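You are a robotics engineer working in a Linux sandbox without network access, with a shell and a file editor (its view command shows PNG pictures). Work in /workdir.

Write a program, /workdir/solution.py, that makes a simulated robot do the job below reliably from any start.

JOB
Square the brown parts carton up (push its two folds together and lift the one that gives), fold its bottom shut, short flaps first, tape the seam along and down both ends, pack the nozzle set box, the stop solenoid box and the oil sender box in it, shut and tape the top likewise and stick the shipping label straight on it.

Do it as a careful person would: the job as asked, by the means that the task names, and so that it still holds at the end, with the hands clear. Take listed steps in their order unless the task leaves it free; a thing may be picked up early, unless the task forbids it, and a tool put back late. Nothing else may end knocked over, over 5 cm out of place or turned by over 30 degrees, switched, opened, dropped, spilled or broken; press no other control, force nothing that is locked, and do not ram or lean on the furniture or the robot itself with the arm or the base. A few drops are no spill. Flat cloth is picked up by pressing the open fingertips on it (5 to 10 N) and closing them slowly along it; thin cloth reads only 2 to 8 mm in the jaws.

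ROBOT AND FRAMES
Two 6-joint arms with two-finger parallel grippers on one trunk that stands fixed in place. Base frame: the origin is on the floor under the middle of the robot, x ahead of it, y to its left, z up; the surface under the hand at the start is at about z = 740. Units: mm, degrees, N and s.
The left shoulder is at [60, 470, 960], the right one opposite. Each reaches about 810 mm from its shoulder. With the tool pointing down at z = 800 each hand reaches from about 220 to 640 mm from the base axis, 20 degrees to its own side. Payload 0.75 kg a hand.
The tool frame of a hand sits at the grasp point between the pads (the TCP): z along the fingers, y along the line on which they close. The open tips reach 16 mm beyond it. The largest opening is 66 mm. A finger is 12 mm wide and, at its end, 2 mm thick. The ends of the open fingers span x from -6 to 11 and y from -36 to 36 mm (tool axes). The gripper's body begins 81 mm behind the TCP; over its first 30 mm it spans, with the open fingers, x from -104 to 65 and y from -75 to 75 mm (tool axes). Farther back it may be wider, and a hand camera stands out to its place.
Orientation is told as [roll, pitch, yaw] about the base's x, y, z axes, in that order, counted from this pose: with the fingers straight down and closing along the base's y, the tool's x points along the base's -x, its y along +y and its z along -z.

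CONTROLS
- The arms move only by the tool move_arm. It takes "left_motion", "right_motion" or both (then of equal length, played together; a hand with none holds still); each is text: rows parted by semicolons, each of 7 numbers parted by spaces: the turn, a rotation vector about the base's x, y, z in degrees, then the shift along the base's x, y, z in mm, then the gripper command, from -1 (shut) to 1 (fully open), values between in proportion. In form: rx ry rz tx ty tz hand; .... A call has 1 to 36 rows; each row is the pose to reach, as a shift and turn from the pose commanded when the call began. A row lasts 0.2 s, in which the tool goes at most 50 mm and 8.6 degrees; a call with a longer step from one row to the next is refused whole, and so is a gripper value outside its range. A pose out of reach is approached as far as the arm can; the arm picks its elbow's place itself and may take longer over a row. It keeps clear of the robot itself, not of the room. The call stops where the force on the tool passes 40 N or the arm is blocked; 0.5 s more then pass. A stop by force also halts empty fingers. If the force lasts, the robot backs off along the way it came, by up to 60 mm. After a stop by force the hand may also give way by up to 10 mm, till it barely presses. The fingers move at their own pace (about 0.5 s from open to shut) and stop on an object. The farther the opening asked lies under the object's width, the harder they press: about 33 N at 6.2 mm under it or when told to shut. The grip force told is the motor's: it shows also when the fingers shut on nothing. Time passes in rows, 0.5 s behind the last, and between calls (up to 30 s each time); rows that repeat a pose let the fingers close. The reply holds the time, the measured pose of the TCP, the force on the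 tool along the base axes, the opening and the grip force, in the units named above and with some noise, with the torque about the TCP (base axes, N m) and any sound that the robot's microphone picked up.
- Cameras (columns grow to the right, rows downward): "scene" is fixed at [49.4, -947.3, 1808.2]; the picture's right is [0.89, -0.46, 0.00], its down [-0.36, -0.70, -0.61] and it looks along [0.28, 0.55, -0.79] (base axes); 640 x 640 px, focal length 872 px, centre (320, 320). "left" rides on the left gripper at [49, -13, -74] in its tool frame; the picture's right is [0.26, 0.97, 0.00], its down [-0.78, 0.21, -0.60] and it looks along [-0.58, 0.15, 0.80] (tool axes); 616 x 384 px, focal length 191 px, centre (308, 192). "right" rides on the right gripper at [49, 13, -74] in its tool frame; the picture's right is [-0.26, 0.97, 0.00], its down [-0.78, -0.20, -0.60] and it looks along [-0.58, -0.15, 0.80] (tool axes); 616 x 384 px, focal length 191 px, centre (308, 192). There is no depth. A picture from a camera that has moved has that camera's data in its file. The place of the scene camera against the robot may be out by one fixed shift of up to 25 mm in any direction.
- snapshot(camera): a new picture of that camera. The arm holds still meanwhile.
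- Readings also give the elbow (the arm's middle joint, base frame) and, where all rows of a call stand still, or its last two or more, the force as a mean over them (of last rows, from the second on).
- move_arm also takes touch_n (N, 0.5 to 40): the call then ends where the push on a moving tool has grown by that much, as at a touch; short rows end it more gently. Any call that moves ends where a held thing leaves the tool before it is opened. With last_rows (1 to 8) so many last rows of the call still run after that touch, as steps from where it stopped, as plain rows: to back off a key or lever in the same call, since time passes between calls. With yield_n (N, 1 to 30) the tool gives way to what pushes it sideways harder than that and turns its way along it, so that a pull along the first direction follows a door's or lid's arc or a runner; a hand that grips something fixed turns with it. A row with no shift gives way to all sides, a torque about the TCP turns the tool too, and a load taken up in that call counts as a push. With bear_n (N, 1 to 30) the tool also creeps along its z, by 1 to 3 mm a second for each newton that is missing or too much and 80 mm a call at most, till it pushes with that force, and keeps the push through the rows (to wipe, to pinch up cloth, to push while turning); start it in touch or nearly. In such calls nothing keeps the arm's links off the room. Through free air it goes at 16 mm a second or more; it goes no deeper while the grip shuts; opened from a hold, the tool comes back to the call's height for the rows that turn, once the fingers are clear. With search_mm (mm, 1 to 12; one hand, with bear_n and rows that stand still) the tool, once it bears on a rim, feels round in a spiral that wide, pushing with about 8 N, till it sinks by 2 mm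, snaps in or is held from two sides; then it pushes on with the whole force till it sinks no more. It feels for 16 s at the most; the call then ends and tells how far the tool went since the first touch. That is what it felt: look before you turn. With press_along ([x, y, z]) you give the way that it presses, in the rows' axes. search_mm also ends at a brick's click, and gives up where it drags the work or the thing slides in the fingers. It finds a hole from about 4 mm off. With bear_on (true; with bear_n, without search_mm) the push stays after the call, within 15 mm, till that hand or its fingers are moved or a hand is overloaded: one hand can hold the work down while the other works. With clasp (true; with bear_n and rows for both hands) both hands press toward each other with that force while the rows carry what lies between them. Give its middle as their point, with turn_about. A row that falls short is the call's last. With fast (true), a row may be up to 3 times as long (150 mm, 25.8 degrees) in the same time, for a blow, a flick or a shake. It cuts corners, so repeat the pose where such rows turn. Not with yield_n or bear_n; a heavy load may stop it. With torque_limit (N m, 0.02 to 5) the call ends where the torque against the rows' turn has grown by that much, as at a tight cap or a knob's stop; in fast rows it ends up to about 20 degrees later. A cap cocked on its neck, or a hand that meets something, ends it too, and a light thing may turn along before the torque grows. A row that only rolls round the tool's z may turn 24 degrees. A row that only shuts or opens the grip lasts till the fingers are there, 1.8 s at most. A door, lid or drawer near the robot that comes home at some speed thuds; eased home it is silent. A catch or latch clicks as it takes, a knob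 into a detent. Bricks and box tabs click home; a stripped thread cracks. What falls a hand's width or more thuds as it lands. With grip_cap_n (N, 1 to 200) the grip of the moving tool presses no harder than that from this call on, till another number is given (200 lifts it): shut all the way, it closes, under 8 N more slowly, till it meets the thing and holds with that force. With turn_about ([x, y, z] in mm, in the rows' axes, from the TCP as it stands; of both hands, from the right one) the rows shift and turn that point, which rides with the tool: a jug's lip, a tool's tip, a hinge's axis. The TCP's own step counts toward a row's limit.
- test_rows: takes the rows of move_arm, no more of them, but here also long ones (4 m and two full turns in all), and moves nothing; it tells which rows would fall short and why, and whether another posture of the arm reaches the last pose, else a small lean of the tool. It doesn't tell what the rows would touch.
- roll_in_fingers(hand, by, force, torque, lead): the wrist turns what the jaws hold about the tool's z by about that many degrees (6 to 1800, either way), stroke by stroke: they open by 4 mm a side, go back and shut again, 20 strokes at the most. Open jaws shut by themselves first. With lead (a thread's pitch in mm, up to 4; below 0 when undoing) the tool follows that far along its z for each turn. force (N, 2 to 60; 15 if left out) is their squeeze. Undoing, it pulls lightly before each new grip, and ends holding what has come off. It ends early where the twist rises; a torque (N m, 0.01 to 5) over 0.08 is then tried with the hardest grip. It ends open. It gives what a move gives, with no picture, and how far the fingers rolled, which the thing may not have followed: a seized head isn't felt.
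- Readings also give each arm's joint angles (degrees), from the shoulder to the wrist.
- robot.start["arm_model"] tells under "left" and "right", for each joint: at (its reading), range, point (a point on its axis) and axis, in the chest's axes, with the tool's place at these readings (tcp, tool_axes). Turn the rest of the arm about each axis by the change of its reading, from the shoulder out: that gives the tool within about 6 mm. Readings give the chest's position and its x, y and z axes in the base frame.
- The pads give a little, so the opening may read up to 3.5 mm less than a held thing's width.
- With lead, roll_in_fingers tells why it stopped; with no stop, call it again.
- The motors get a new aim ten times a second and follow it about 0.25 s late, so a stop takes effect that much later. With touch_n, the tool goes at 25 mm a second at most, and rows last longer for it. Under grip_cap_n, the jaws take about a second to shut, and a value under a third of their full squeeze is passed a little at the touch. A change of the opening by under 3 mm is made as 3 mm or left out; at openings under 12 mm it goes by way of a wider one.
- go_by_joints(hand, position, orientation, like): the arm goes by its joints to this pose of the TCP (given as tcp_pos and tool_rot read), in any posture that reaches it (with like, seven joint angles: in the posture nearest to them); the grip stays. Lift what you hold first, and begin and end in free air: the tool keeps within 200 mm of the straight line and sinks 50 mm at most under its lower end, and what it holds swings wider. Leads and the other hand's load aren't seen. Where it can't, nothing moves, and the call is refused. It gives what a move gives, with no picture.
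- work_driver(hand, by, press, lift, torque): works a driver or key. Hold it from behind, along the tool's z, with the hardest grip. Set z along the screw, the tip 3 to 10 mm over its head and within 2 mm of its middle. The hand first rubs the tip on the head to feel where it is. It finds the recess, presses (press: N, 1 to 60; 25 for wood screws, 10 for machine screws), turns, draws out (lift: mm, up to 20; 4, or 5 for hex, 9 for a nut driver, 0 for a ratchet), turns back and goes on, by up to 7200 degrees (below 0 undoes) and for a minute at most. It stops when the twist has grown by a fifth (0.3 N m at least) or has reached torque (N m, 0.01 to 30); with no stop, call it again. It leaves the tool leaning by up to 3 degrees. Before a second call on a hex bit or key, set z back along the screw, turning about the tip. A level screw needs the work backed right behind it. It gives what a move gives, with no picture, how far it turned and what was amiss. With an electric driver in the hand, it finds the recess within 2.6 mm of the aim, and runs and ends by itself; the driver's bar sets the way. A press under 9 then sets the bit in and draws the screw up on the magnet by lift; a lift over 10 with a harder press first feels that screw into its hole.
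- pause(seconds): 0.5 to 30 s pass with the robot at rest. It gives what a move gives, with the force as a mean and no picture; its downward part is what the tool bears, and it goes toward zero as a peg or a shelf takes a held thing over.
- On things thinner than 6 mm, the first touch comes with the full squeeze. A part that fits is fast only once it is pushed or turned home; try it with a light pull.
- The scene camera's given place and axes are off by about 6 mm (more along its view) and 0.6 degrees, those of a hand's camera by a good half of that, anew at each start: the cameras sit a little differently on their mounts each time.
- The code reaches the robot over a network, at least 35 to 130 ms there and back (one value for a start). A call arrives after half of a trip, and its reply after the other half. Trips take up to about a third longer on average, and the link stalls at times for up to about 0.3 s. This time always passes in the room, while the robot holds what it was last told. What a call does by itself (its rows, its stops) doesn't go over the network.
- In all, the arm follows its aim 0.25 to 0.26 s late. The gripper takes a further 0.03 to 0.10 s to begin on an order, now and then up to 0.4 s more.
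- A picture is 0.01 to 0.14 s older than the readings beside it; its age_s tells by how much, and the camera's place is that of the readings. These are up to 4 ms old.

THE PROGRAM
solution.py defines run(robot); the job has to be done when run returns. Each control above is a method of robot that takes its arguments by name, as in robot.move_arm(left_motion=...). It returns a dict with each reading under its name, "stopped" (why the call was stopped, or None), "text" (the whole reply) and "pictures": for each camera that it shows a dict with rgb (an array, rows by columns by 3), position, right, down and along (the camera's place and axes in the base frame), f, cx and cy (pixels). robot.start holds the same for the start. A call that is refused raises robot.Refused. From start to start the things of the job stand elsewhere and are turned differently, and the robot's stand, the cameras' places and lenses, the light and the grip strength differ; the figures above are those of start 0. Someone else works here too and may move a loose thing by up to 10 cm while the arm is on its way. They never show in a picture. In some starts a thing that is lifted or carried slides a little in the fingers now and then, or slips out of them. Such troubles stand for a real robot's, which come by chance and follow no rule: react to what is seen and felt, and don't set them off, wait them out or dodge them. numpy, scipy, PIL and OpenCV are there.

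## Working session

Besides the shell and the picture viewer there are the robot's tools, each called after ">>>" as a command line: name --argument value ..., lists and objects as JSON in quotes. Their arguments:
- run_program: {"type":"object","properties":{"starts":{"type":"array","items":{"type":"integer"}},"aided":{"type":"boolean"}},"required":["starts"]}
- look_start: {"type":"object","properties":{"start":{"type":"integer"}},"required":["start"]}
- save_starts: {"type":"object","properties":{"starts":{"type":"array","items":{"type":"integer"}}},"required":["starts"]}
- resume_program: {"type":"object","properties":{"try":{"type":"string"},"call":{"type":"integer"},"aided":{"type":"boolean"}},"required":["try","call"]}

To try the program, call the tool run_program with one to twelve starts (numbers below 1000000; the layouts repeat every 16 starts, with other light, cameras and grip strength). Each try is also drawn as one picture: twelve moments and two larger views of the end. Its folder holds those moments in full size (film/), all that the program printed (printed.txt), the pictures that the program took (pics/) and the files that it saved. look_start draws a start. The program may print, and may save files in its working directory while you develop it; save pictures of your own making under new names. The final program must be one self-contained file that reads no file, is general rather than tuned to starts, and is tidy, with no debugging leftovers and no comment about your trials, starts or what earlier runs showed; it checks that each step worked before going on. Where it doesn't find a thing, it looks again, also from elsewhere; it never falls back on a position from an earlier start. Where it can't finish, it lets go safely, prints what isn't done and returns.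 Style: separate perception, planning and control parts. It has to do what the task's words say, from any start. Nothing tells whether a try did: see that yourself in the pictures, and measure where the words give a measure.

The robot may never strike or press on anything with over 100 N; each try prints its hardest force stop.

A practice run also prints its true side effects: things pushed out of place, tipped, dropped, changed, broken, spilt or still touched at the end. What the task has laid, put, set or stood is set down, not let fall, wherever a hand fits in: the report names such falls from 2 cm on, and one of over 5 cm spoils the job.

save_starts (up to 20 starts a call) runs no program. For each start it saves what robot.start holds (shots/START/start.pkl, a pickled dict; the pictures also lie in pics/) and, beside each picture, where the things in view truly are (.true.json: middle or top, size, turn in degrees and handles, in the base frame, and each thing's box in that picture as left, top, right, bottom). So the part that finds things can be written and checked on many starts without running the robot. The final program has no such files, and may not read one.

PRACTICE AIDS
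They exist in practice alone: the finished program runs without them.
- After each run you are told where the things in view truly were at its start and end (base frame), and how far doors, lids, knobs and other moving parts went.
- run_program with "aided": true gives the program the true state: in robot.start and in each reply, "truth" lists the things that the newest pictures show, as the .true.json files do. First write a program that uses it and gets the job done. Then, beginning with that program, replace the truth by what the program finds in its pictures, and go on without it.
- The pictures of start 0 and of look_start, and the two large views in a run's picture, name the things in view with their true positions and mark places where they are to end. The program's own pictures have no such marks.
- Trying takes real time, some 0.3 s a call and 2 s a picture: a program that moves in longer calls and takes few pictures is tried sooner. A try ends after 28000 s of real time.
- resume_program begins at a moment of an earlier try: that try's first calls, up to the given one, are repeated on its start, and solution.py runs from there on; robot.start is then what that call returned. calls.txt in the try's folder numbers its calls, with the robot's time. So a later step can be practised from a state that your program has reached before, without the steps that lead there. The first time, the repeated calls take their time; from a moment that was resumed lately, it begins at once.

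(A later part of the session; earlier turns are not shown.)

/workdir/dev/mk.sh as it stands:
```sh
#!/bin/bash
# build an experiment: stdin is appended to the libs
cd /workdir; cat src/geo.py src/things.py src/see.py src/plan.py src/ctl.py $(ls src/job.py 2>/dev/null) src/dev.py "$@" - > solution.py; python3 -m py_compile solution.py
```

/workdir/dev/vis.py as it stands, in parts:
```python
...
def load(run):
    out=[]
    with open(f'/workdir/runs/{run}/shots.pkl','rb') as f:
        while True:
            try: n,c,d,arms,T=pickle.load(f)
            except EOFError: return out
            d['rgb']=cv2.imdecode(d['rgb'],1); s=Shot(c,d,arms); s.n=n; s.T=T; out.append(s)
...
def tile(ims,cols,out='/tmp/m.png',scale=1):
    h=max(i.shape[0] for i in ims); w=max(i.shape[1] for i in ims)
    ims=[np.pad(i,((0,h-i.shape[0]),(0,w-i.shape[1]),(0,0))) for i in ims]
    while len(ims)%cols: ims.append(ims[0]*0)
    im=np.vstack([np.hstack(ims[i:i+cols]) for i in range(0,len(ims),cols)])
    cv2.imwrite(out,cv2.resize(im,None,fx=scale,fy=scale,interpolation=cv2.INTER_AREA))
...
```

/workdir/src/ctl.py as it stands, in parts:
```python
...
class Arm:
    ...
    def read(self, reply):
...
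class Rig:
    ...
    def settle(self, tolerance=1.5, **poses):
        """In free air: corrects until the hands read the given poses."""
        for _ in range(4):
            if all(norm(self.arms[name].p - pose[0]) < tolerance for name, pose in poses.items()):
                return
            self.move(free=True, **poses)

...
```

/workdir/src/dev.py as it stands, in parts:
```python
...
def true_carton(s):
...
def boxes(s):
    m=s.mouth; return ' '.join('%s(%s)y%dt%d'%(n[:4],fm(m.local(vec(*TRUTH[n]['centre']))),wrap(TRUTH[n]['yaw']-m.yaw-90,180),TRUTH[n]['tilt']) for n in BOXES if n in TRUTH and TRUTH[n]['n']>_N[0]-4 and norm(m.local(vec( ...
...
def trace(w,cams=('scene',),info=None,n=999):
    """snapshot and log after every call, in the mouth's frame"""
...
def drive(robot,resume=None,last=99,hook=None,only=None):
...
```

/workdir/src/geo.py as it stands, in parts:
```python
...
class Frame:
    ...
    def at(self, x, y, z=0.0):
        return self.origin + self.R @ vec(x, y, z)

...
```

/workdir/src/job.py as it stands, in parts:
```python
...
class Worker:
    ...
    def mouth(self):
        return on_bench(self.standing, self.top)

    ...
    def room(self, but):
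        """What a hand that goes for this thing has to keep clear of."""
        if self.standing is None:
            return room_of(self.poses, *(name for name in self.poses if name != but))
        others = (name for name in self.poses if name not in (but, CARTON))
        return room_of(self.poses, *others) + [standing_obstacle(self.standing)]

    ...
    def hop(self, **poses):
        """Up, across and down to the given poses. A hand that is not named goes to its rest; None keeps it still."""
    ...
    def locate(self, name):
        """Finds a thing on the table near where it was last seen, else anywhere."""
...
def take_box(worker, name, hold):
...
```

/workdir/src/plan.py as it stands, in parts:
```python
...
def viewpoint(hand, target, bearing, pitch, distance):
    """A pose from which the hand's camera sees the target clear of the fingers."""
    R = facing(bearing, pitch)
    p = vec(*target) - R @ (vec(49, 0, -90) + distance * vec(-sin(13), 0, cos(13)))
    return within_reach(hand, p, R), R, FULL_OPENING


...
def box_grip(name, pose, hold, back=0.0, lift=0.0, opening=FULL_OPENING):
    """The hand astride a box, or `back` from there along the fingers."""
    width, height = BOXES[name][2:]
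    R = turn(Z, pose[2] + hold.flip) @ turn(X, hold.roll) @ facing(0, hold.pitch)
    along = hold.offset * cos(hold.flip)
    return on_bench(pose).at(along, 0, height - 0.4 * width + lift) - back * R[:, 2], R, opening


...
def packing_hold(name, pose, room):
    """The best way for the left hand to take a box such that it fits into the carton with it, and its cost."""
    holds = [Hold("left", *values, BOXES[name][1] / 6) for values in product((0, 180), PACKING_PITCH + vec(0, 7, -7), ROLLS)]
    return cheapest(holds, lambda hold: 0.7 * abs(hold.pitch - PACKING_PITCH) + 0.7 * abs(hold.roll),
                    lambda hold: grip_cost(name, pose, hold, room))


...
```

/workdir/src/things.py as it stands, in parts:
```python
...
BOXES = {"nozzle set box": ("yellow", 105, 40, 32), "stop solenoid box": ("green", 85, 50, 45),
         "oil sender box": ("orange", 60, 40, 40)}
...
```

```bash
cd /workdir; cat src/see.py
```

```text
# ======================================================================================
# Perception: pictures
# ======================================================================================

# Ranges of hue (degrees) and saturation in white-balanced log-chroma, and of brightness against the table.
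COLOURS = {"card": ((-74, -46), (0.2, 1.3), (0.16, 9)), "tape": ((-71, -54), (0.55, 2), (0.16, 9)),
           "orange": ((-51, -15), (0.36, 3), (0.16, 9)), "yellow": ((-108, -73), (0.3, 4), (0.16, 9)),
           "green": ((-170, -125), (0.3, 3), (0.16, 9)), "blue": ((118, 155), (0.25, 0.9), (0.2, 9)),
           "white": ((-181, 181), (-1, 0.2), (0.9, 9)), "dark": ((-181, 181), (-1, 0.5), (0, 0.58))}
LABELLED = ("orange", "yellow", "green")
CELL = 4.0


def chroma(rgb):
    return np.log((rgb[..., [0, 2]] + 4) / (rgb[..., [1]] + 4))


def pixel(values):
    return np.round(values * 16).astype(np.int32)


def outline(points):
    """Indices of the convex hull's corners, in the order that puts the outside to the edge's right."""
    return cv2.convexHull(points.astype(np.float32), clockwise=False, returnPoints=False)[:, 0]


def level_grid(xs, ys, z):
    return np.stack(np.meshgrid(np.arange(*xs, CELL), np.arange(*ys, CELL), [z]), -1)[:, :, 0]


def blobs(mask, least=12):
    """The outer contours of a mask's patches, small gaps bridged, largest first."""
    closed = cv2.morphologyEx(mask.astype(np.uint8), cv2.MORPH_CLOSE, np.ones((5, 5), np.uint8))
    contours = cv2.findContours(closed, cv2.RETR_EXTERNAL, cv2.CHAIN_APPROX_NONE)[0]
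    return sorted((c for c in contours if cv2.contourArea(c) >= least), key=cv2.contourArea, reverse=True)


class Picture:
    """A picture with its camera. `doubt` bounds the error of the camera's pose: a turn about `pivot`, a shift."""

    def __init__(self, data, position, axes, pivot, doubt):
        self.rgb = cv2.GaussianBlur(np.asarray(data["rgb"], np.float32), (0, 0), 0.6)
        self.size = self.rgb.shape[:2]
        self.f, self.centre = data["f"], vec(data["cx"], data["cy"]) - 0.5
        self.position, self.axes, self.pivot, self.doubt = position, axes, pivot, np.repeat(doubt, 3)
        self.hidden = np.zeros(self.size, np.uint8)
        self.masks = {}

    def placed(self, error):
        """The camera's position and axes after a turn (degrees) about the pivot and a shift."""
        R = from_rotvec(error[:3])
        return self.pivot + R @ (self.position - self.pivot) + error[3:], self.axes @ R.T

    def correct(self, error):
        self.position, self.axes = self.placed(error)

    def relative_to(self, p, R):
        """From now on, points are given in the frame of a hand at this pose."""
        self.position, self.pivot, self.axes = (self.position - p) @ R, (self.pivot - p) @ R, self.axes @ R
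        return self

    def project(self, points, error=None):
        """Pixel coordinates; points behind the camera give NaN."""
        position, axes = (self.position, self.axes) if error is None else self.placed(error)
        q = (points - position) @ axes.T
        return self.centre + self.f * q[..., :2] / np.where(q[..., 2:] > 5, q[..., 2:], np.nan)

    def sample(self, layer, pixels, outside=0):
        flat = np.nan_to_num(pixels, nan=-99).clip(-99, 9999).astype(np.float32).reshape(-1, pixels.shape[-2], 2)
        values = cv2.remap(layer, flat, None, cv2.INTER_LINEAR, borderValue=(outside,) * 3)
        return values.reshape(pixels.shape[:-1] + layer.shape[2:])

    def shows(self, points):
        return self.sample(self.hidden, self.project(points), 1) == 0

    def silhouette(self, solids):
        mask = np.zeros(self.size, np.uint8)
        for solid in solids:
            corners = self.project(solid)
            corners = corners[~np.isnan(corners[:, 0])].clip(-4000, 4000)
            if len(corners) > 2:
                cv2.fillConvexPoly(mask, pixel(corners[outline(corners)]), 1, shift=4)
        return mask

    def table_colour(self):
        """The chroma and brightness of the grey table."""
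        grid = level_grid((255, 650), (-600, 300), TABLE)
        colours = self.sample(self.rgb, self.project(grid))[self.shows(grid)]
        colours = colours[colours[:, 1] > 60]
        tints, grey = chroma(colours), np.zeros(2)
        for radius in (0.25, 0.15, 0.08, 0.05):
            near = np.linalg.norm(tints - grey, axis=1) < radius
            if near.sum() < 30:
                return None
            grey = np.median(tints[near], axis=0)
        return grey, float(np.median(colours[near, 1]))

    def balance(self, grey, brightness):
        tint = (chroma(self.rgb) - grey).astype(np.float32)
        self.saturation = np.hypot(tint[..., 0], tint[..., 1])
        self.hue = np.degrees(np.arctan2(tint[..., 1], tint[..., 0]))
        self.value = self.rgb.max(axis=2) / brightness

    def mask(self, colour):
        if colour not in self.masks:
            found = 1 - self.hidden
            for layer, (low, high) in zip((self.hue, self.saturation, self.value), COLOURS[colour]):
                found &= (layer > low) & (layer < high)
            if colour in LABELLED:
                for blob in blobs(found):
                    cv2.fillConvexPoly(found, cv2.convexHull(blob), 1)
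            strength = np.clip((self.value - 0.9) / 0.45, 0, 1) if colour == "white" else 1
            self.masks[colour] = (found * strength).astype(np.float32)
        return self.masks[colour]


# ======================================================================================
# Perception: fitting a model's outline to pictures
# ======================================================================================

def outline_samples(picture, parts, error, spacing=5.0):
    """Points on the outline of each colour: vertex pairs, blend, pixel, outward normal and colour."""
    starts = np.cumsum([0] + [len(solid) for _, solid in parts])
    pixels = picture.project(np.vstack([solid for _, solid in parts]), error)
    hulls = {i: starts[i] + outline(pixels[starts[i]:starts[i + 1]]) for i in range(len(parts))
             if not np.isnan(pixels[starts[i]:starts[i + 1]]).any()}
    rows = []
    for i, hull in hulls.items():
        for a, b in zip(hull, np.roll(hull, -1)):
            n = min(150, int(norm(pixels[b] - pixels[a]) / spacing + 0.5)) if parts[i][0] else 0
            rows += [(a, b, (k + 0.5) / n, i) for k in range(n)]
    rows = np.array(rows).reshape(-1, 4)
    a, b, blend, owner = rows[:, 0].astype(int), rows[:, 1].astype(int), rows[:, 2:3], rows[:, 3].astype(int)
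    along = pixels[b] - pixels[a]
    normals = along[:, ::-1] * (1, -1) / np.linalg.norm(along, axis=1, keepdims=True)
    points = pixels[a] + blend * along
    keep = np.ones(len(rows), bool)
    colours = np.array([parts[i][0] for i in owner])
    for i, hull in hulls.items():
        edges = pixels[np.roll(hull, -1)] - pixels[hull]
        offsets = (points + 1.5 * normals)[:, None] - pixels[hull]
        inside = (offsets[..., 0] * edges[:, 1] - offsets[..., 1] * edges[:, 0] < 0).all(axis=1)
        keep &= ~(inside & (owner != i) & ((colours == parts[i][0]) | (parts[i][0] is None)))
    return a[keep], b[keep], blend[keep], points[keep], normals[keep], colours[keep]


def edge_offsets(picture, colour, points, normals, reach):
    """How far along each normal the colour ends (NaN if it doesn't), and whether that could be seen."""
    steps = np.arange(-reach - 3, reach + 4)
    lines = points[:, None] + normals[:, None] * steps[:, None]
    profile = picture.sample(picture.mask(colour), lines)
    blind = picture.sample(picture.hidden, lines, 1) > 0
    index = np.arange(3, len(steps) - 3)
    inner = (profile[:, index - 3] + profile[:, index - 2] + profile[:, index - 1]) / 3
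    outer = (profile[:, index + 3] + profile[:, index + 2] + profile[:, index + 1]) / 3
    drop = np.where(blind[:, index + 3] | blind[:, index - 3], 0, inner - outer)
    best = np.argmax(drop - 0.25 * np.abs(steps[index]) / reach, axis=1)
    rows = np.arange(len(points))
    window = picture.sample(picture.rgb, lines)[rows[:, None], best[:, None] + np.arange(7)]
    contrast = window[:, 0] - window[:, -1]
    share = ((window - window[:, -1:]) * contrast[:, None]).sum(axis=2) / ((contrast ** 2).sum(axis=1)[:, None] + 1)
    offsets = steps[index][best] - 3.5 + share.clip(0, 1).sum(axis=1)
    return np.where(drop[rows, best] > 0.55, offsets, np.nan), ~blind[:, reach:reach + 7].any(axis=1)


class Fit:
    """The parameters at which a model's outline best matches some pictures.

    `model(parameters)` gives a list of (colour, convex solid); a colour of None only hides. The
    cameras' poses are corrected along with the parameters, within their doubt and the covariance `shared`.
    """

    def __init__(self, model, guess, spread, pictures, reaches=(14, 10, 6, 4, 3, 3), shared=0.0):
        self.model, self.pictures, n = model, pictures, len(guess)
        self.prior = np.concatenate([guess, np.zeros(6 * len(pictures))])
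        covariance = np.diag(np.concatenate([spread, *(picture.doubt for picture in pictures)]) ** 2.0)
        covariance[n:, n:] += shared
        self.stiffness = np.linalg.inv(covariance)
        self.state = self.prior.copy()
        for reach in reaches:
            self.step(n, reach)
        self.values, self.errors = self.state[:n], self.state[n:].reshape(-1, 6)
        self.sigma = np.sqrt(np.diag(self.covariance))[:n]

    def step(self, n, reach):
        def vertices(values):
            return np.vstack([solid for _, solid in self.model(values)])

        values = self.state[:n]
        parts, here = self.model(values), vertices(values)
        nudged = [vertices(values + 0.1 * change) for change in np.eye(n)]
        jacobians, offsets, self.seen, self.matched = [np.zeros((0, len(self.state)))], [[]], [], []
        for k, picture in enumerate(self.pictures):
            own = slice(n + 6 * k, n + 6 * k + 6)
            error = self.state[own]
            a, b, blend, points, normals, colours = outline_samples(picture, parts, error)
            found, seen = np.full(len(a), np.nan), np.zeros(len(a), bool)
            for colour in set(colours):
                these = colours == colour
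                found[these], seen[these] = edge_offsets(picture, colour, points[these], normals[these], reach)
            self.seen.append(int(seen.sum()))
            self.matched.append(int((seen & (np.abs(found) < 2.5)).sum()))
            J = np.zeros((len(a), len(self.state)))
            moved = [picture.project(other, error) for other in nudged]
            moved += [picture.project(here, error + 0.1 * change) for change in np.eye(6)]
            for column, pixels in zip([*range(n), *range(own.start, own.stop)], moved):
                J[:, column] = ((pixels[a] + blend * (pixels[b] - pixels[a]) - points) * normals).sum(axis=1) / 0.1
            usable = ~np.isnan(found + J.sum(axis=1))
            jacobians.append(J[usable])
            offsets.append(found[usable])
        J, offsets = np.vstack(jacobians), np.concatenate(offsets)
        change = np.zeros(len(self.state))
        for scale in (reach, reach / 2, reach / 4, reach / 4):
            weights = 0.25 / (1 + ((offsets - J @ change) / scale) ** 2)
            self.covariance = np.linalg.inv(J.T @ (J * weights[:, None]) + self.stiffness)
            change = self.covariance @ (J.T @ (weights * offsets) + self.stiffness @ (self.prior - self.state))
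        self.state = self.state + change

    @property
    def agreement(self):
        """The share of the visible outline that the pictures bear out."""
        return sum(self.matched) / (sum(self.seen) + 5)


# ======================================================================================
# Perception: finding things
# ======================================================================================

WORKTOP = (140, 720), (-760, 480)


def plan_view(pictures, colour, z, area):
    """For each cell of a level grid, the share of the pictures in which it has this colour."""
    grid = level_grid(*area, z)
    votes, views = np.zeros(grid.shape[:2], np.float32), np.zeros(grid.shape[:2], np.float32)
    for picture in pictures:
        votes += picture.sample(picture.mask(colour), picture.project(grid))
        views += picture.shows(grid)
    return votes / np.maximum(views, 1)


def scan(pictures, patches, yaws, area=WORKTOP):
    """The pose (x, y, yaw) at which patches (colour, z, weight, x range, y range) fit best, and its score."""
    views = {key: plan_view(pictures, *key, area) for key in {patch[:2] for patch in patches}}
    half = int(max(np.abs(patch[3:]).max() for patch in patches) * 1.42 / CELL) + 1
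    best = -np.inf, None
    for yaw in yaws:
        score = 0
        for colour, z, weight, xs, ys in patches:
            corners = placed(block(xs, ys, (0,)), 0, turn(Z, yaw))[[0, 1, 3, 2], :2] / CELL + half
            kernel = cv2.fillConvexPoly(np.zeros((2 * half + 1,) * 2, np.float32), pixel(corners), 1, shift=4)
            score = score + weight * cv2.filter2D(views[colour, z], -1, kernel / kernel.sum(),
                                                  borderType=cv2.BORDER_CONSTANT)
        row, column = np.unravel_index(np.argmax(score), score.shape)
        if score[row, column] > best[0]:
            best = float(score[row, column]), vec(area[0][0] + column * CELL, area[1][0] + row * CELL, yaw)
    return best[::-1]


def rectangle(colour, z, xs, ys, margin):
    """Patches that score 1 for a rectangle of a colour with none of it around."""
    wider = (xs[0] - margin, xs[1] + margin), (ys[0] - margin, ys[1] + margin)
    ratio = np.ptp(wider[0]) * np.ptp(wider[1]) / (np.ptp(xs) * np.ptp(ys))
    return [(colour, z, 1 + 0.5 / (ratio - 1), xs, ys), (colour, z, -0.5 * ratio / (ratio - 1), *wider)]


def around(point, reach):
    return (point[0] - reach, point[0] + reach), (point[1] - reach, point[1] + reach)


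def search(model, guesses, steps, pictures, colour="card"):
    """The parameters near some guess at which a model's silhouette covers most of a colour and least else."""
    gains = [(2 * picture.mask(colour) - 1) * (1 - picture.hidden) for picture in pictures]

    def score(values):
        solids = [solid for _, solid in model(values)]
        return sum(cv2.mean(gain, mask)[0] * cv2.countNonZero(mask) for gain, mask in
                   zip(gains, (picture.silhouette(solids) for picture in pictures)))

    best = max(((score(guess), guess) for guess in guesses), key=lambda pair: pair[0])
    for scale in (1, 1, 1, 0.5, 0.5, 0.25):
        for change in np.diag(steps)[np.nonzero(steps)] * scale:
            best = max(best, *((score(best[1] + sign * change), best[1] + sign * change) for sign in (1, -1)),
                       key=lambda pair: pair[0])
    return best[1]


def best_fit(model, guesses, spread, pictures):
    return max((Fit(model, guess, spread, pictures) for guess in guesses), key=lambda fit: sum(fit.matched))


def sure(fit, agreement=0.6, sigma=(4, 4, 5)):
    """The fitted parameters, or None unless the pictures bear them out and pin them down."""
    return fit.values if fit.agreement > agreement and (fit.sigma[:3] < sigma).all() else None


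def spot_flat_carton(pictures, area=WORKTOP):
    return scan(pictures, rectangle("card", TABLE + 9, (-99, 241), (-120, 120), 30), range(-180, 0, 6), area)[0]


def find_flat_carton(pictures, area=WORKTOP):
    """Of the two ways in which the outline fits, the one whose slots lie on dark lines."""
    def slot_brightness(pose):
        lines = [Frame((*pose[:2], TABLE + 9), pose[2]).at(u, side * v)
                 for u in range(34, 49) for side in (1, -1) for v in range(60, 112, 4)]
        lines = np.reshape(lines, (15, -1, 3))
        values = [np.where(picture.shows(lines), picture.sample(picture.value, picture.project(lines)), np.nan)
                  for picture in pictures]
        ratios = np.concatenate([value.min(axis=0) / value.max(axis=0) for value in values])
        return np.mean([1, *ratios[~np.isnan(ratios)]])

    def reversed_pose(pose):
        return vec(*Frame((*pose[:2], 0), pose[2]).at(142, 0)[:2], wrap(pose[2] + 180))

    pose = Fit(flat_carton, spot_flat_carton(pictures, area), (30, 30, 10), pictures).values
    return sure(Fit(flat_carton, min(pose, reversed_pose(pose), key=slot_brightness), (10, 10, 5), pictures))


def find_box(name, pictures, area=WORKTOP):
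    colour, length, width, height = BOXES[name]
    patches = rectangle(colour, TABLE + height / 2, (-length / 2, length / 2), (-width / 2, width / 2), 25)
    pose, score = scan(pictures, patches, range(0, 180, 15), area)
    if score < 0.3:
        return None
    return sure(best_fit(box_model(name), [pose + (0, 0, d) for d in (0, 45, 90, -45)], (30, 30, 45), pictures))


def find_gun(pictures, area=WORKTOP):
    patches = [("blue", GUN_LEVEL, 0.4, (-148, -28), (-28, -7)), ("blue", GUN_LEVEL + 26, 0.3, (14, 60), (-16, 30)),
               ("card", GUN_LEVEL + 12, 0.4, (-15, 89), (-45, 59))]
    pose, score = scan(pictures, patches, range(0, 360, 8), area)
    return sure(Fit(gun_model, pose, (30, 30, 15), pictures)) if score > 0.45 else None


def find_label(pictures, area=WORKTOP):
    """The label on its feeder, which faces the robot's side of the table."""
    patches = [("white", LABEL_LEVEL, 1.0, (-50, 50), (-31, 31))]
    patches += [("white", LABEL_LEVEL, -0.33, xs, ys)
                for xs, ys in (((-15, 88), (35, 56)), ((-15, 88), (-56, -35)), ((55, 88), (-35, 35)))]
    pose, score = scan(pictures, patches, range(-80, 81, 10), area)
    return sure(Fit(label_model(LABEL_LEVEL), pose, (15, 15, 10), pictures), 0.45) if score > 0.35 else None


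def find_tube(pictures, guesses):
    """The opened carton that lies on the table: its pose and the angle to which it is open."""
    start = search(lying_carton, guesses, (30, 30, 12, 14), pictures)
    return sure(Fit(lying_carton, start, (15, 15, 8, 10), pictures))


def find_standing_carton(pictures, top, guesses):
    """Its place, its heading and the angles of the four upper flaps."""
    model = standing_carton(top)
    start = search(model, guesses, (25, 25, 12, 15, 15, 15, 15), pictures)
    return sure(Fit(model, start, (15, 15, 8, 12, 12, 12, 12), pictures))


def find_tipped_carton(pictures, guess):
    return sure(Fit(tipped_carton, search(tipped_carton, [guess], (25, 25, 12), pictures), (15, 15, 8), pictures))


def find_held_gun(pictures):
    """How far the gun is off its usual seat. The pictures are relative to the hand."""
    fit = Fit(held_gun_model, np.zeros(6), (5, 5, 5, 2, 5, 3), pictures, (16, 12, 8, 5, 4, 3, 3))
    return sure(fit, 0.45, 9)


def find_held_label(pictures, place, level, tilt):
    found = sure(Fit(held_label_model(level, tilt), (*place, 18), (10, 10, 8, 8), pictures), 0.5)
    return None if found is None else found[:3]


def find_stuck_label(pictures, place, top):
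    sheet = rectangle("white", top, (-LABEL_HALF_LENGTH, LABEL_HALF_LENGTH), (-LABEL_HALF_WIDTH, LABEL_HALF_WIDTH), 10)
    pose, score = scan(pictures, sheet, place[2] + np.arange(-40, 41, 10), around(place, 120))
    return sure(Fit(label_model(top), pose, (10, 10, 8), pictures), 0.45) if score > 0.35 else None


def tape_is_whole(pictures, mouth):
    """Whether the seam, and a stretch down each end, is redder than the bare card beside it."""
    def redder(picture, middle, normal):
        points = mouth.place(middle + np.outer((-7, 0, 7, -60, -52, -44, 44, 52, 60), Y))
        if unit(mouth.local(picture.position) - middle) @ normal < 0.2 or not picture.shows(points).all():
            return False
        red = chroma(picture.sample(picture.rgb, picture.project(points)))[:, 0]
        return red[:3].min() - np.median(red[3:]) > 0.06

    spots = [(x * X, Z) for x in range(-90, 91, 15)]
    spots += [(vec(side * (HALF_LENGTH + HALF_CARD), 0, -depth), side * X) for side in (1, -1) for depth in (14, 22, 30)]
    return all(any(redder(picture, *spot) for picture in pictures) for spot in spots)


def shows_through(pictures, mouth, colour):
    """Whether a colour is seen through the carton's open top, more vivid than card in the shade ever is."""
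    def area(picture):
        low, high = COLOURS[colour][0]
        vivid = (picture.hue > low + 6) & (picture.hue < high - 3) & (picture.saturation > 0.5) & (picture.hidden == 0)
        return picture.sample(vivid.astype(np.float32), picture.project(opening)).sum() * CELL ** 2

    opening = mouth.place(level_grid((8 - HALF_LENGTH, HALF_LENGTH - 8), (8 - HALF_WIDTH, HALF_WIDTH - 8), 0))
    return max(map(area, pictures)) > 80


FINDERS = {CARTON: find_flat_carton, GUN: find_gun, LABEL: find_label,
           **{name: functools.partial(find_box, name) for name in BOXES}}
MODELS = {CARTON: flat_carton, GUN: gun_model, LABEL: label_model(LABEL_LEVEL),
          **{name: box_model(name) for name in BOXES}}


# ======================================================================================
# Perception: the cameras and their calibration
# ======================================================================================

JOINT_DOUBT = vec(1.0, 0.6, 0.6, 2.5, 1.5, 3.5)
MOUNT_DOUBT, SCENE_DOUBT = np.repeat((0.35, 1.0), 3), np.repeat((0.7, 15.0), 3)


class Shot:
    """A raw picture, with each arm's joint readings and opening at that time."""

    def __init__(self, camera, data, arms):
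        self.camera, self.data, self.arms = camera, data, arms
        self.position = vec(*data["position"])
        self.axes = np.array([data["right"], data["down"], data["along"]], float)


def moved(mount, error):
    return mount[0] + error[3:], mount[1] @ from_rotvec(error[:3]).T


class Eyes:
    """Turns shots into pictures whose cameras stand where they truly stood."""

    def __init__(self, shots):
        """`shots` must show the table in each camera, and the open fingers in the hands' own."""
        self.offsets = {hand: np.zeros(6) for hand in HANDS}
        self.scene_error = np.zeros(6)
        self.told_mounts, self.mounts, self.light = {}, {}, {}
        for camera in ("scene", *HANDS):
            own = [shot for shot in shots if shot.camera == camera]
            if camera in HANDS:
                self.told_mounts[camera] = self.mounts[camera] = self.mount_as_told(own)
            colours = [colour for colour in (self.unbalanced(shot).table_colour() for shot in own) if colour]
            self.light[camera] = [np.median(part, axis=0) for part in zip(*colours or [(np.zeros(2), 140)])]
            if camera in HANDS:
                self.mounts[camera] = self.mount_by_fingers(own)

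    @staticmethod
    def mount_as_told(shots):
        poses = [forward_kinematics(shot.camera, shot.arms[shot.camera][0]) for shot in shots]
        u, _, v = np.linalg.svd(sum(shot.axes @ R for shot, (_, R) in zip(shots, poses)))
        return np.median([(shot.position - p) @ R for shot, (p, R) in zip(shots, poses)], axis=0), u @ v

    def mount_by_fingers(self, shots):
        """The fingers stand still in their own camera while the background changes."""
        camera, mount = shots[0].camera, self.told_mounts[shots[0].camera]
        rgb = np.percentile([shot.data["rgb"] for shot in shots], 70, axis=0)
        picture = Picture({**shots[0].data, "rgb": rgb}, *mount, mount[0], (0.35, 5.0))
        tips = picture.project(block((3,), (-33, 33), (0,))).mean(axis=0).astype(int)
        picture.hidden[:] = 1
        picture.hidden[tips[1] - 50:tips[1] + 95, tips[0] - 135:tips[0] + 135] = 0
        picture.balance(*self.light[camera])
        wedges = [("dark", wedge) for wedge in finger_wedges(FULL_OPENING)]
        fit = Fit(lambda _: wedges, [], [], [picture], (16, 14, 10, 6, 4, 3, 3))
        return moved(mount, fit.errors[0]) if fit.agreement > 0.6 else mount

    def joints(self, shot, hand):
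        q = shot.arms[hand][0]
        if hand == shot.camera:
            position, axes = self.told_mounts[hand]
            R = shot.axes.T @ axes
            q = nearest_joints(hand, shot.position - R @ position, R, q)
        return q + self.offsets[hand]

    def unbalanced(self, shot):
        poses = {hand: (*forward_kinematics(hand, self.joints(shot, hand)), shot.arms[hand][1]) for hand in HANDS}
        solids = [solid for hand in HANDS if hand != shot.camera for solid in arm_solids(hand, *poses[hand])]
        if shot.camera in HANDS:
            (p, R, opening), (position, axes) = poses[shot.camera], self.mounts[shot.camera]
            picture = Picture(shot.data, p + R @ position, axes @ R.T, p, (0.3, 1.5))
            solids += [placed(solid, p, R) for solid in finger_solids(opening)]
        else:
            position, axes = moved((shot.position, shot.axes), self.scene_error)
            picture = Picture(shot.data, position, axes, position, (0.05, 1.0))
        picture.hidden = picture.silhouette(solids)
        return picture

    def picture(self, shot):
        picture = self.unbalanced(shot)
        picture.balance(*self.light[shot.camera])
        return picture

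    def sensitivity(self, shot):
        """How the camera's error follows from those of the left arm, the right arm and the scene camera."""
        gain = np.zeros((6, 30))
        if shot.camera in HANDS:
            first, q = 12 * HANDS.index(shot.camera), self.joints(shot, shot.camera)
            p, R = forward_kinematics(shot.camera, q)
            for i, change in enumerate(np.eye(6)):
                there, turned = forward_kinematics(shot.camera, q + 0.1 * change)
                gain[:, first + i] = np.concatenate([rotvec(turned @ R.T), there - p]) / 0.1
            gain[:, first + 6:first + 12] = np.kron(np.eye(2), R)
        else:
            gain[:, 24:] = np.eye(6)
        return gain

    def calibrate(self, shots, things):
        """Corrects the joints' zero points and the cameras so that all shots agree on (model, pose) pairs."""
        def model(values):
            return [part for (one, _), pose in zip(things, values.reshape(-1, 3)) for part in one(pose)]

        pictures = [self.picture(shot) for shot in shots]
        gain = np.vstack([self.sensitivity(shot) for shot in shots])
        doubt = np.diag(np.concatenate([JOINT_DOUBT, MOUNT_DOUBT] * 2 + [SCENE_DOUBT]) ** 2)
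        guess = np.concatenate([pose for _, pose in things])
        fit = Fit(model, guess, np.full(len(guess), 30.0), pictures, (28, 22, 16, 12, 8, 5, 4, 3, 3),
                  gain @ doubt @ gain.T)
        change = doubt @ gain.T @ fit.stiffness[len(guess):, len(guess):] @ fit.errors.ravel()
        for hand, own in zip(HANDS, change[:24].reshape(2, 12)):
            self.offsets[hand] = self.offsets[hand] + own[:6]
            position, axes = self.mounts[hand]
            self.mounts[hand] = moved((from_rotvec(own[6:9]) @ position, axes), own[6:])
        self.scene_error = self.scene_error + change[24:]
        return fit
```

```bash
cd /workdir; cat dev/vis.py dev/sum.py; python3 dev/sum.py 102 3 -k 9-9 | cut -c1-220 | head -30; dev/mk.sh <<'EOF'
def test(w):
    name='nozzle set box'
    w.locate(name)
    hold,_=packing_hold(name,w.poses[name],w.room(name))
    take_box(w,name,hold)
    move, width = w.rig.move, BOXES[name][2]
    inside = functools.partial(in_carton, name, w.mouth, hold)
    move(left=box_grip(name, w.poses[name], hold, lift=40, opening=0), step=15, free=True)
    w.hop(left=inside(190),right=viewpoint('right',w.mouth.at(-40,0,-30),w.mouth.yaw+120,15,300))
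    w.rig.settle(left=inside(150))
    trace(w,('right','scene'),lambda w:boxes(w)+' '+true_carton(w))
    for l in (100,70,50,35,25,15,5,-4):
        move(left=inside(l),step=5,dwell=1)
    move(left=inside(-2, width + 10), dwell=2)
    move(left=inside(40, width + 10), step=20, free=True)
    move(left=inside(190, width + 10), step=20, free=True)
def run(robot): drive(robot,resume=('102_start3',9),only=[test])
EOF
```

```text
import pickle,json,glob,sys,time,os
for _n in ('geo','things','see','plan'): exec(compile(open('/workdir/src/%s.py'%_n).read(),_n+'.py','exec'))
np.set_printoptions(precision=1,suppress=True,linewidth=170)
def load(run):
    out=[]
    with open(f'/workdir/runs/{run}/shots.pkl','rb') as f:
        while True:
            try: n,c,d,arms,T=pickle.load(f)
            except EOFError: return out
            d['rgb']=cv2.imdecode(d['rgb'],1); s=Shot(c,d,arms); s.n=n; s.T=T; out.append(s)
def alltruth(S):
    T={}
    for s in S: T.update(s.T)
    return T
def draw(P,parts,err=None,scale=1,hid=True,im=None,col=None):
    if im is None:
        im=cv2.resize(P.rgb[:,:,::-1].clip(0,255).astype(np.uint8),None,fx=scale,fy=scale,interpolation=cv2.INTER_CUBIC)
        if hid:
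            cs,_=cv2.findContours(P.hidden,cv2.RETR_LIST,cv2.CHAIN_APPROX_SIMPLE); cv2.drawContours(im,[(c*scale).astype(np.int32) for c in cs],-1,(255,0,255),1)
    if parts:
        a,b,bl,pts,nr,cols=outline_samples(P,parts,err,3)
        for c in set(cols):
            k=cols==c; off,seen=edge_offsets(P,c,pts[k],nr[k],3)
            for p,o,s in zip(pts[k],off,seen):
                if np.abs(p).max()<3000: cv2.circle(im,tuple(pixel((p+.5)*scale-.5).tolist()),10,col or ((0,255,0) if abs(o)<2.5 else (0,0,255) if s else (255,128,0)),-1,cv2.LINE_AA,4)
    return im
def tile(ims,cols,out='/tmp/m.png',scale=1):
    h=max(i.shape[0] for i in ims); w=max(i.shape[1] for i in ims)
    ims=[np.pad(i,((0,h-i.shape[0]),(0,w-i.shape[1]),(0,0))) for i in ims]
    while len(ims)%cols: ims.append(ims[0]*0)
    im=np.vstack([np.hstack(ims[i:i+cols]) for i in range(0,len(ims),cols)])
    cv2.imwrite(out,cv2.resize(im,None,fx=scale,fy=scale,interpolation=cv2.INTER_AREA))
pv=lambda t:vec(*t['centre'][:2],t['yaw'])
def ck(run,i):
    import types
    exec(compile(open('/workdir/src/ctl.py').read(),'ctl.py','exec'),globals())
    M=sys.modules['sol']=types.ModuleType('sol')
    for k,c in list(globals().items()):
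        if isinstance(c,type): setattr(M,k,c)
    return types.SimpleNamespace(**pickle.load(open(f'/workdir/runs/{run}/ck{i}.pkl','rb')))
"""Compact summary of the logs of a run number: python3 dev/sum.py 100 [starts] [-from ck] """
import sys,glob,re
a=sys.argv[1:]; lo,hi=0,99
if '-k' in a: i=a.index('-k'); r=a[i+1].split('-'); lo=int(r[0]); hi=int(r[-1]); a=a[:i]+a[i+2:]
brief='-b' in a; a=[x for x in a if x!='-b']
for d in sorted(glob.glob('/workdir/runs/%03d_start*'%int(a[0])),key=lambda d:int(d.split('start')[1])):
    st=d.split('start')[1]
    if len(a)>1 and st not in a[1:]: continue
    out=[]; ck=0; last=''
    for l in open(d+'/log.txt').read().split('\n'):
        if l.startswith('=='): ck=int(l.split()[1][2:]); last=l; 
        if not l.strip() or not lo<=ck<=hi: continue
        if l.startswith('=='): out.append('\n[%d@%s]'%(ck,l.split()[2][1:])) if not brief else 0; continue
        if 'glance' in l and 'None' not in l: continue
        if brief and l.startswith('#') and not re.search('None|NOT|False|tilt|^# true|is_packed oil',l): continue
        l=re.sub(r"\['heard: (.*)'\]",r'\1',l.strip()).replace('sees_standing ','').replace('find_','').replace('true ','T').replace('stopped in row ','r').replace('the force on the tool passed its limit','force')
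        if brief and l.startswith('SND') and not re.search('thud|crack',l): continue
        if l.startswith(('IKWARN','STOP')):
            warn=warn+1 if out and out[-1].startswith(('IKWARN','STOP','[%d]IKWARN'%ck,'[%d]STOP'%ck)) else 0
            if warn>1: continue
            l=l.replace("hand out of reach, approached as far as the arm can",'OOR').replace(' (1 is at the shoulder)','')[:110]
        if l.startswith('SND') and set(re.findall('[a-z]+',l))=={'rip'} and out[-1].startswith('SND'): continue
        out.append(('[%d]'%ck if brief else '')+l[:230]+';')
    print('--- %s'%st,last[3:],' '.join(out))
--- 3 ck9 @223 t=376.1 pack 
[9@223] #227 locate nozzle 328,292,115 err -4,-1,-1; #234 take_box nozzle l/0/-10/0/17 w40; STOP#241 r27 (left hand): the force on the tool changed by as muc []; MISHAP#241 the nozzle set box meets something on its way i
```

>>> resume_program --try "102_start3" --call 223 --aided true

```text
start 3: the program ran to its end; ended at 425 s after 55 calls; force stops 0; side effects: none; picture: runs/103_start3/film.png
truly, at the start (base frame, mm): brown parts carton middle [437.0, -37.0, 742.0], turned -67.0 degrees; nozzle set box middle [332.0, 293.0, 756.0], turned 116.0 degrees; brown parts carton inside top [396.0, -55.0, 813.0], turned -67.0 degrees; stop solenoid box middle [436.0, 280.0, 762.0], turned -118.0 degrees; oil sender box middle [577.0, 84.0, 760.0], turned 177.0 degrees; shipping label middle [570.0, 246.0, 815.0], turned -113.0 degrees; brown parts carton left bottom flap middle [349.0, -43.0, 748.0], turned to 0.0 degrees (shut 90.0, open 0.0); brown parts carton front bottom flap middle [357.0, -72.0, 742.0], turned to 0.0 degrees (shut 90.0, open 0.0); brown parts carton left wall middle [425.0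, -10.0, 748.0], turned to 2.0 degrees (shut 90.0, open 0.0); brown parts carton back bottom flap middle [413.0, -200.0, 751.0], turned to 0.0 degrees (shut 90.0, open 0.0); brown parts carton back wall middle [492.0, -166.0, 751.0], turned to 178.0 degrees (shut 90.0, open 0.0); brown parts carton right bottom flap middle [429.0, -226.0, 744.0], turned to -0.0 degrees (shut 90.0, open 0.0); brown parts carton left top flap middle [500.0, 23.0, 748.0], turned to 0.0 degrees (shut 90.0, open 0.0); brown parts carton right wall middle [504.0, -194.0, 744.0], turned to 2.0 degrees (shut 90.0, open 0.0); brown parts carton front top flap middle [516.0, -3.0, 742.0], turned to 0.0 degrees (shut 90.0, open 0.0); brown parts carton back top flap middle [571.0, -131.0, 751.0], turned to 0.0 degrees (shut 90.0, open 0.0)
truly, at the end (base frame, mm): brown parts carton middle [372.0, 43.0, 792.0], turned -19.0 degrees; nozzle set box middle [291.0, -7.0, 763.0], turned 71.0 degrees; brown parts carton inside top [349.0, -25.0, 748.0], turned -19.0 degrees; stop solenoid box middle [436.0, 280.0, 762.0], turned -118.0 degrees; oil sender box middle [577.0, 84.0, 760.0], turned 177.0 degrees; shipping label middle [570.0, 246.0, 815.0], turned -113.0 degrees; brown parts carton left top flap middle [266.0, 4.0, 873.0], turned to 18.6 degrees (shut 90.0, open 0.0); brown parts carton front top flap middle [383.0, 72.0, 860.0], turned to -61.8 degrees (shut 90.0, open 0.0); brown parts carton back top flap middle [320.0, -125.0, 859.0], turned to -63.0 degrees (shut 90.0, open 0.0); brown parts carton right top flap middle [448.0, -59.0, 875.0], turned to -0.0 degrees (shut 90.0, open 0.0); brown parts carton left wall middle [255.0, 7.0, 792.0], turned to 88.0 degrees (shut 90.0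, open 0.0); brown parts carton back wall middle [330.0, -95.0, 792.0], turned to 92.0 degrees (shut 90.0, open 0.0); brown parts carton left bottom flap middle [289.0, -3.0, 746.0], turned to 90.0 degrees (shut 90.0, open 0.0); brown parts carton right wall middle [447.0, -59.0, 792.0], turned to 88.0 degrees (shut 90.0, open 0.0); brown parts carton front bottom flap middle [361.0, 9.0, 742.0], turned to 90.4 degrees (shut 90.0, open 0.0); brown parts carton back bottom flap middle [342.0, -61.0, 742.0], turned to 90.1 degrees (shut 90.0, open 0.0)
truly, parts that move: brown parts carton left bottom flap turns from 90 (shut) to 0 (open) degrees: 0 at the start, 0 to 172 on the way, 90 at the end; brown parts carton front bottom flap turns from 90 (shut) to 0 (open) degrees: 0 at the start, 0 to 90.5 on the way, 90.4 at the end; brown parts carton left wall turns from 90 (shut) to 0 (open) degrees: 2 at the start, 2 to 135 on the way, 88 at the end; brown parts carton back bottom flap turns from 90 (shut) to 0 (open) degrees: 0 at the start, 0 to 90.5 on the way, 90.1 at the end; brown parts carton back wall turns from 90 (shut) to 0 (open) degrees: 178 at the start, 45 to 178 on the way, 92 at the end; brown parts carton right bottom flap turns from 90 (shut) to 0 (open) degrees: -0 at the start, -0 to 172 on the way, 90.5 at the end; brown parts carton left top flap turns from 90 (shut) to 0 (open) degrees: 0 at the start, 0 to 48.9 on the way, 18.6 at the end; brown parts carton right wall turns from 90 (shut) to 0 (open) degrees: 2 at the start, 2 to 135 on the way, 88 at the end
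```

```bash
cd /workdir; cat runs/103_start3/log.txt | cut -c1-200; python3 - <<'EOF'
exec(open('dev/vis.py').read())
S=load('103_start3')
R=[s for s in S if s.camera=='right'][-11:]
tile([s.data['rgb'][60:330,150:470,::-1] for s in R[1:9]],4)
EOF
```

```text
== ck9 @223 t=376.5 test
#227 locate nozzle 327,292,115 err -5,-1,-1
#231 glance nozzle left 328,290,116 err -4,-3,-0
#237 take_box nozzle l/0/-10/0/17 w40
#246 test l p-56,18,24 e-1,0,-1 F1,-1,-0 w40 nozz(-55,7,20)y0t19 true 352,-30,-20 b-63 f-62 l1 r-0 w88
#249 test l p-56,17,-6 e-1,-1,-1 F1,-1,0 w40 nozz(-55,7,-10)y0t19 true 352,-30,-20 b-63 f-62 l1 r-0 w88
#252 test l p-57,17,-25 e-2,-0,0 F1,-2,1 w40 nozz(-55,7,-28)y0t19 true 352,-30,-20 b-63 f-62 l1 w88
#255 test l p-58,16,-36 e-3,-2,4 F-2,3,7 w40 nozz(-56,5,-40)y0t19 true 352,-30,-20 b-63 f-62 l2 w88
#258 test l p-56,15,-36 e-1,-2,14 F-0,4,18 w40 nozz(-54,5,-40)y0t19 true 351,-30,-20 b-63 f-62 l6 w88
#261 test l p-52,14,-37 e3,-3,23 F6,1,24 w40 nozz(-50,4,-40)y0t18 true 348,-30,-20 b-63 f-62 l15 w88
#264 test l p-50,16,-50 e5,-2,20 F6,2,19 w40 nozz(-48,5,-54)y1t18 true 334,-24,-20 f-95 l46 r-0 w88
#267 test l p-48,14,-51 e7,-3,28 F3,4,24 w40 nozz(-45,4,-54)y1t18 true 334,-24,-20 f-97 l49 r-0 w88
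#270 test l p-48,14,-51 e7,-3,26 F9,-3,13 w50 nozz(-69,4,-72)y0t17 true 334,-24,-20 f-97 l49 r-0 w88
#273 test l p-55,17,-32 e0,-1,3 F-1,0,-3 w50 nozz(-62,5,-82)y2t0 true 352,-27,-18 b-63 f-62 l19 w88
#276 test l p-56,17,116 e-1,-1,1 F-9,7,-2 w50 nozz(-63,5,-82)y2t0 true 351,-26,-17 b-63 f-62 l19 r-0 w88
== ck10 @278 t=424.5 END
```

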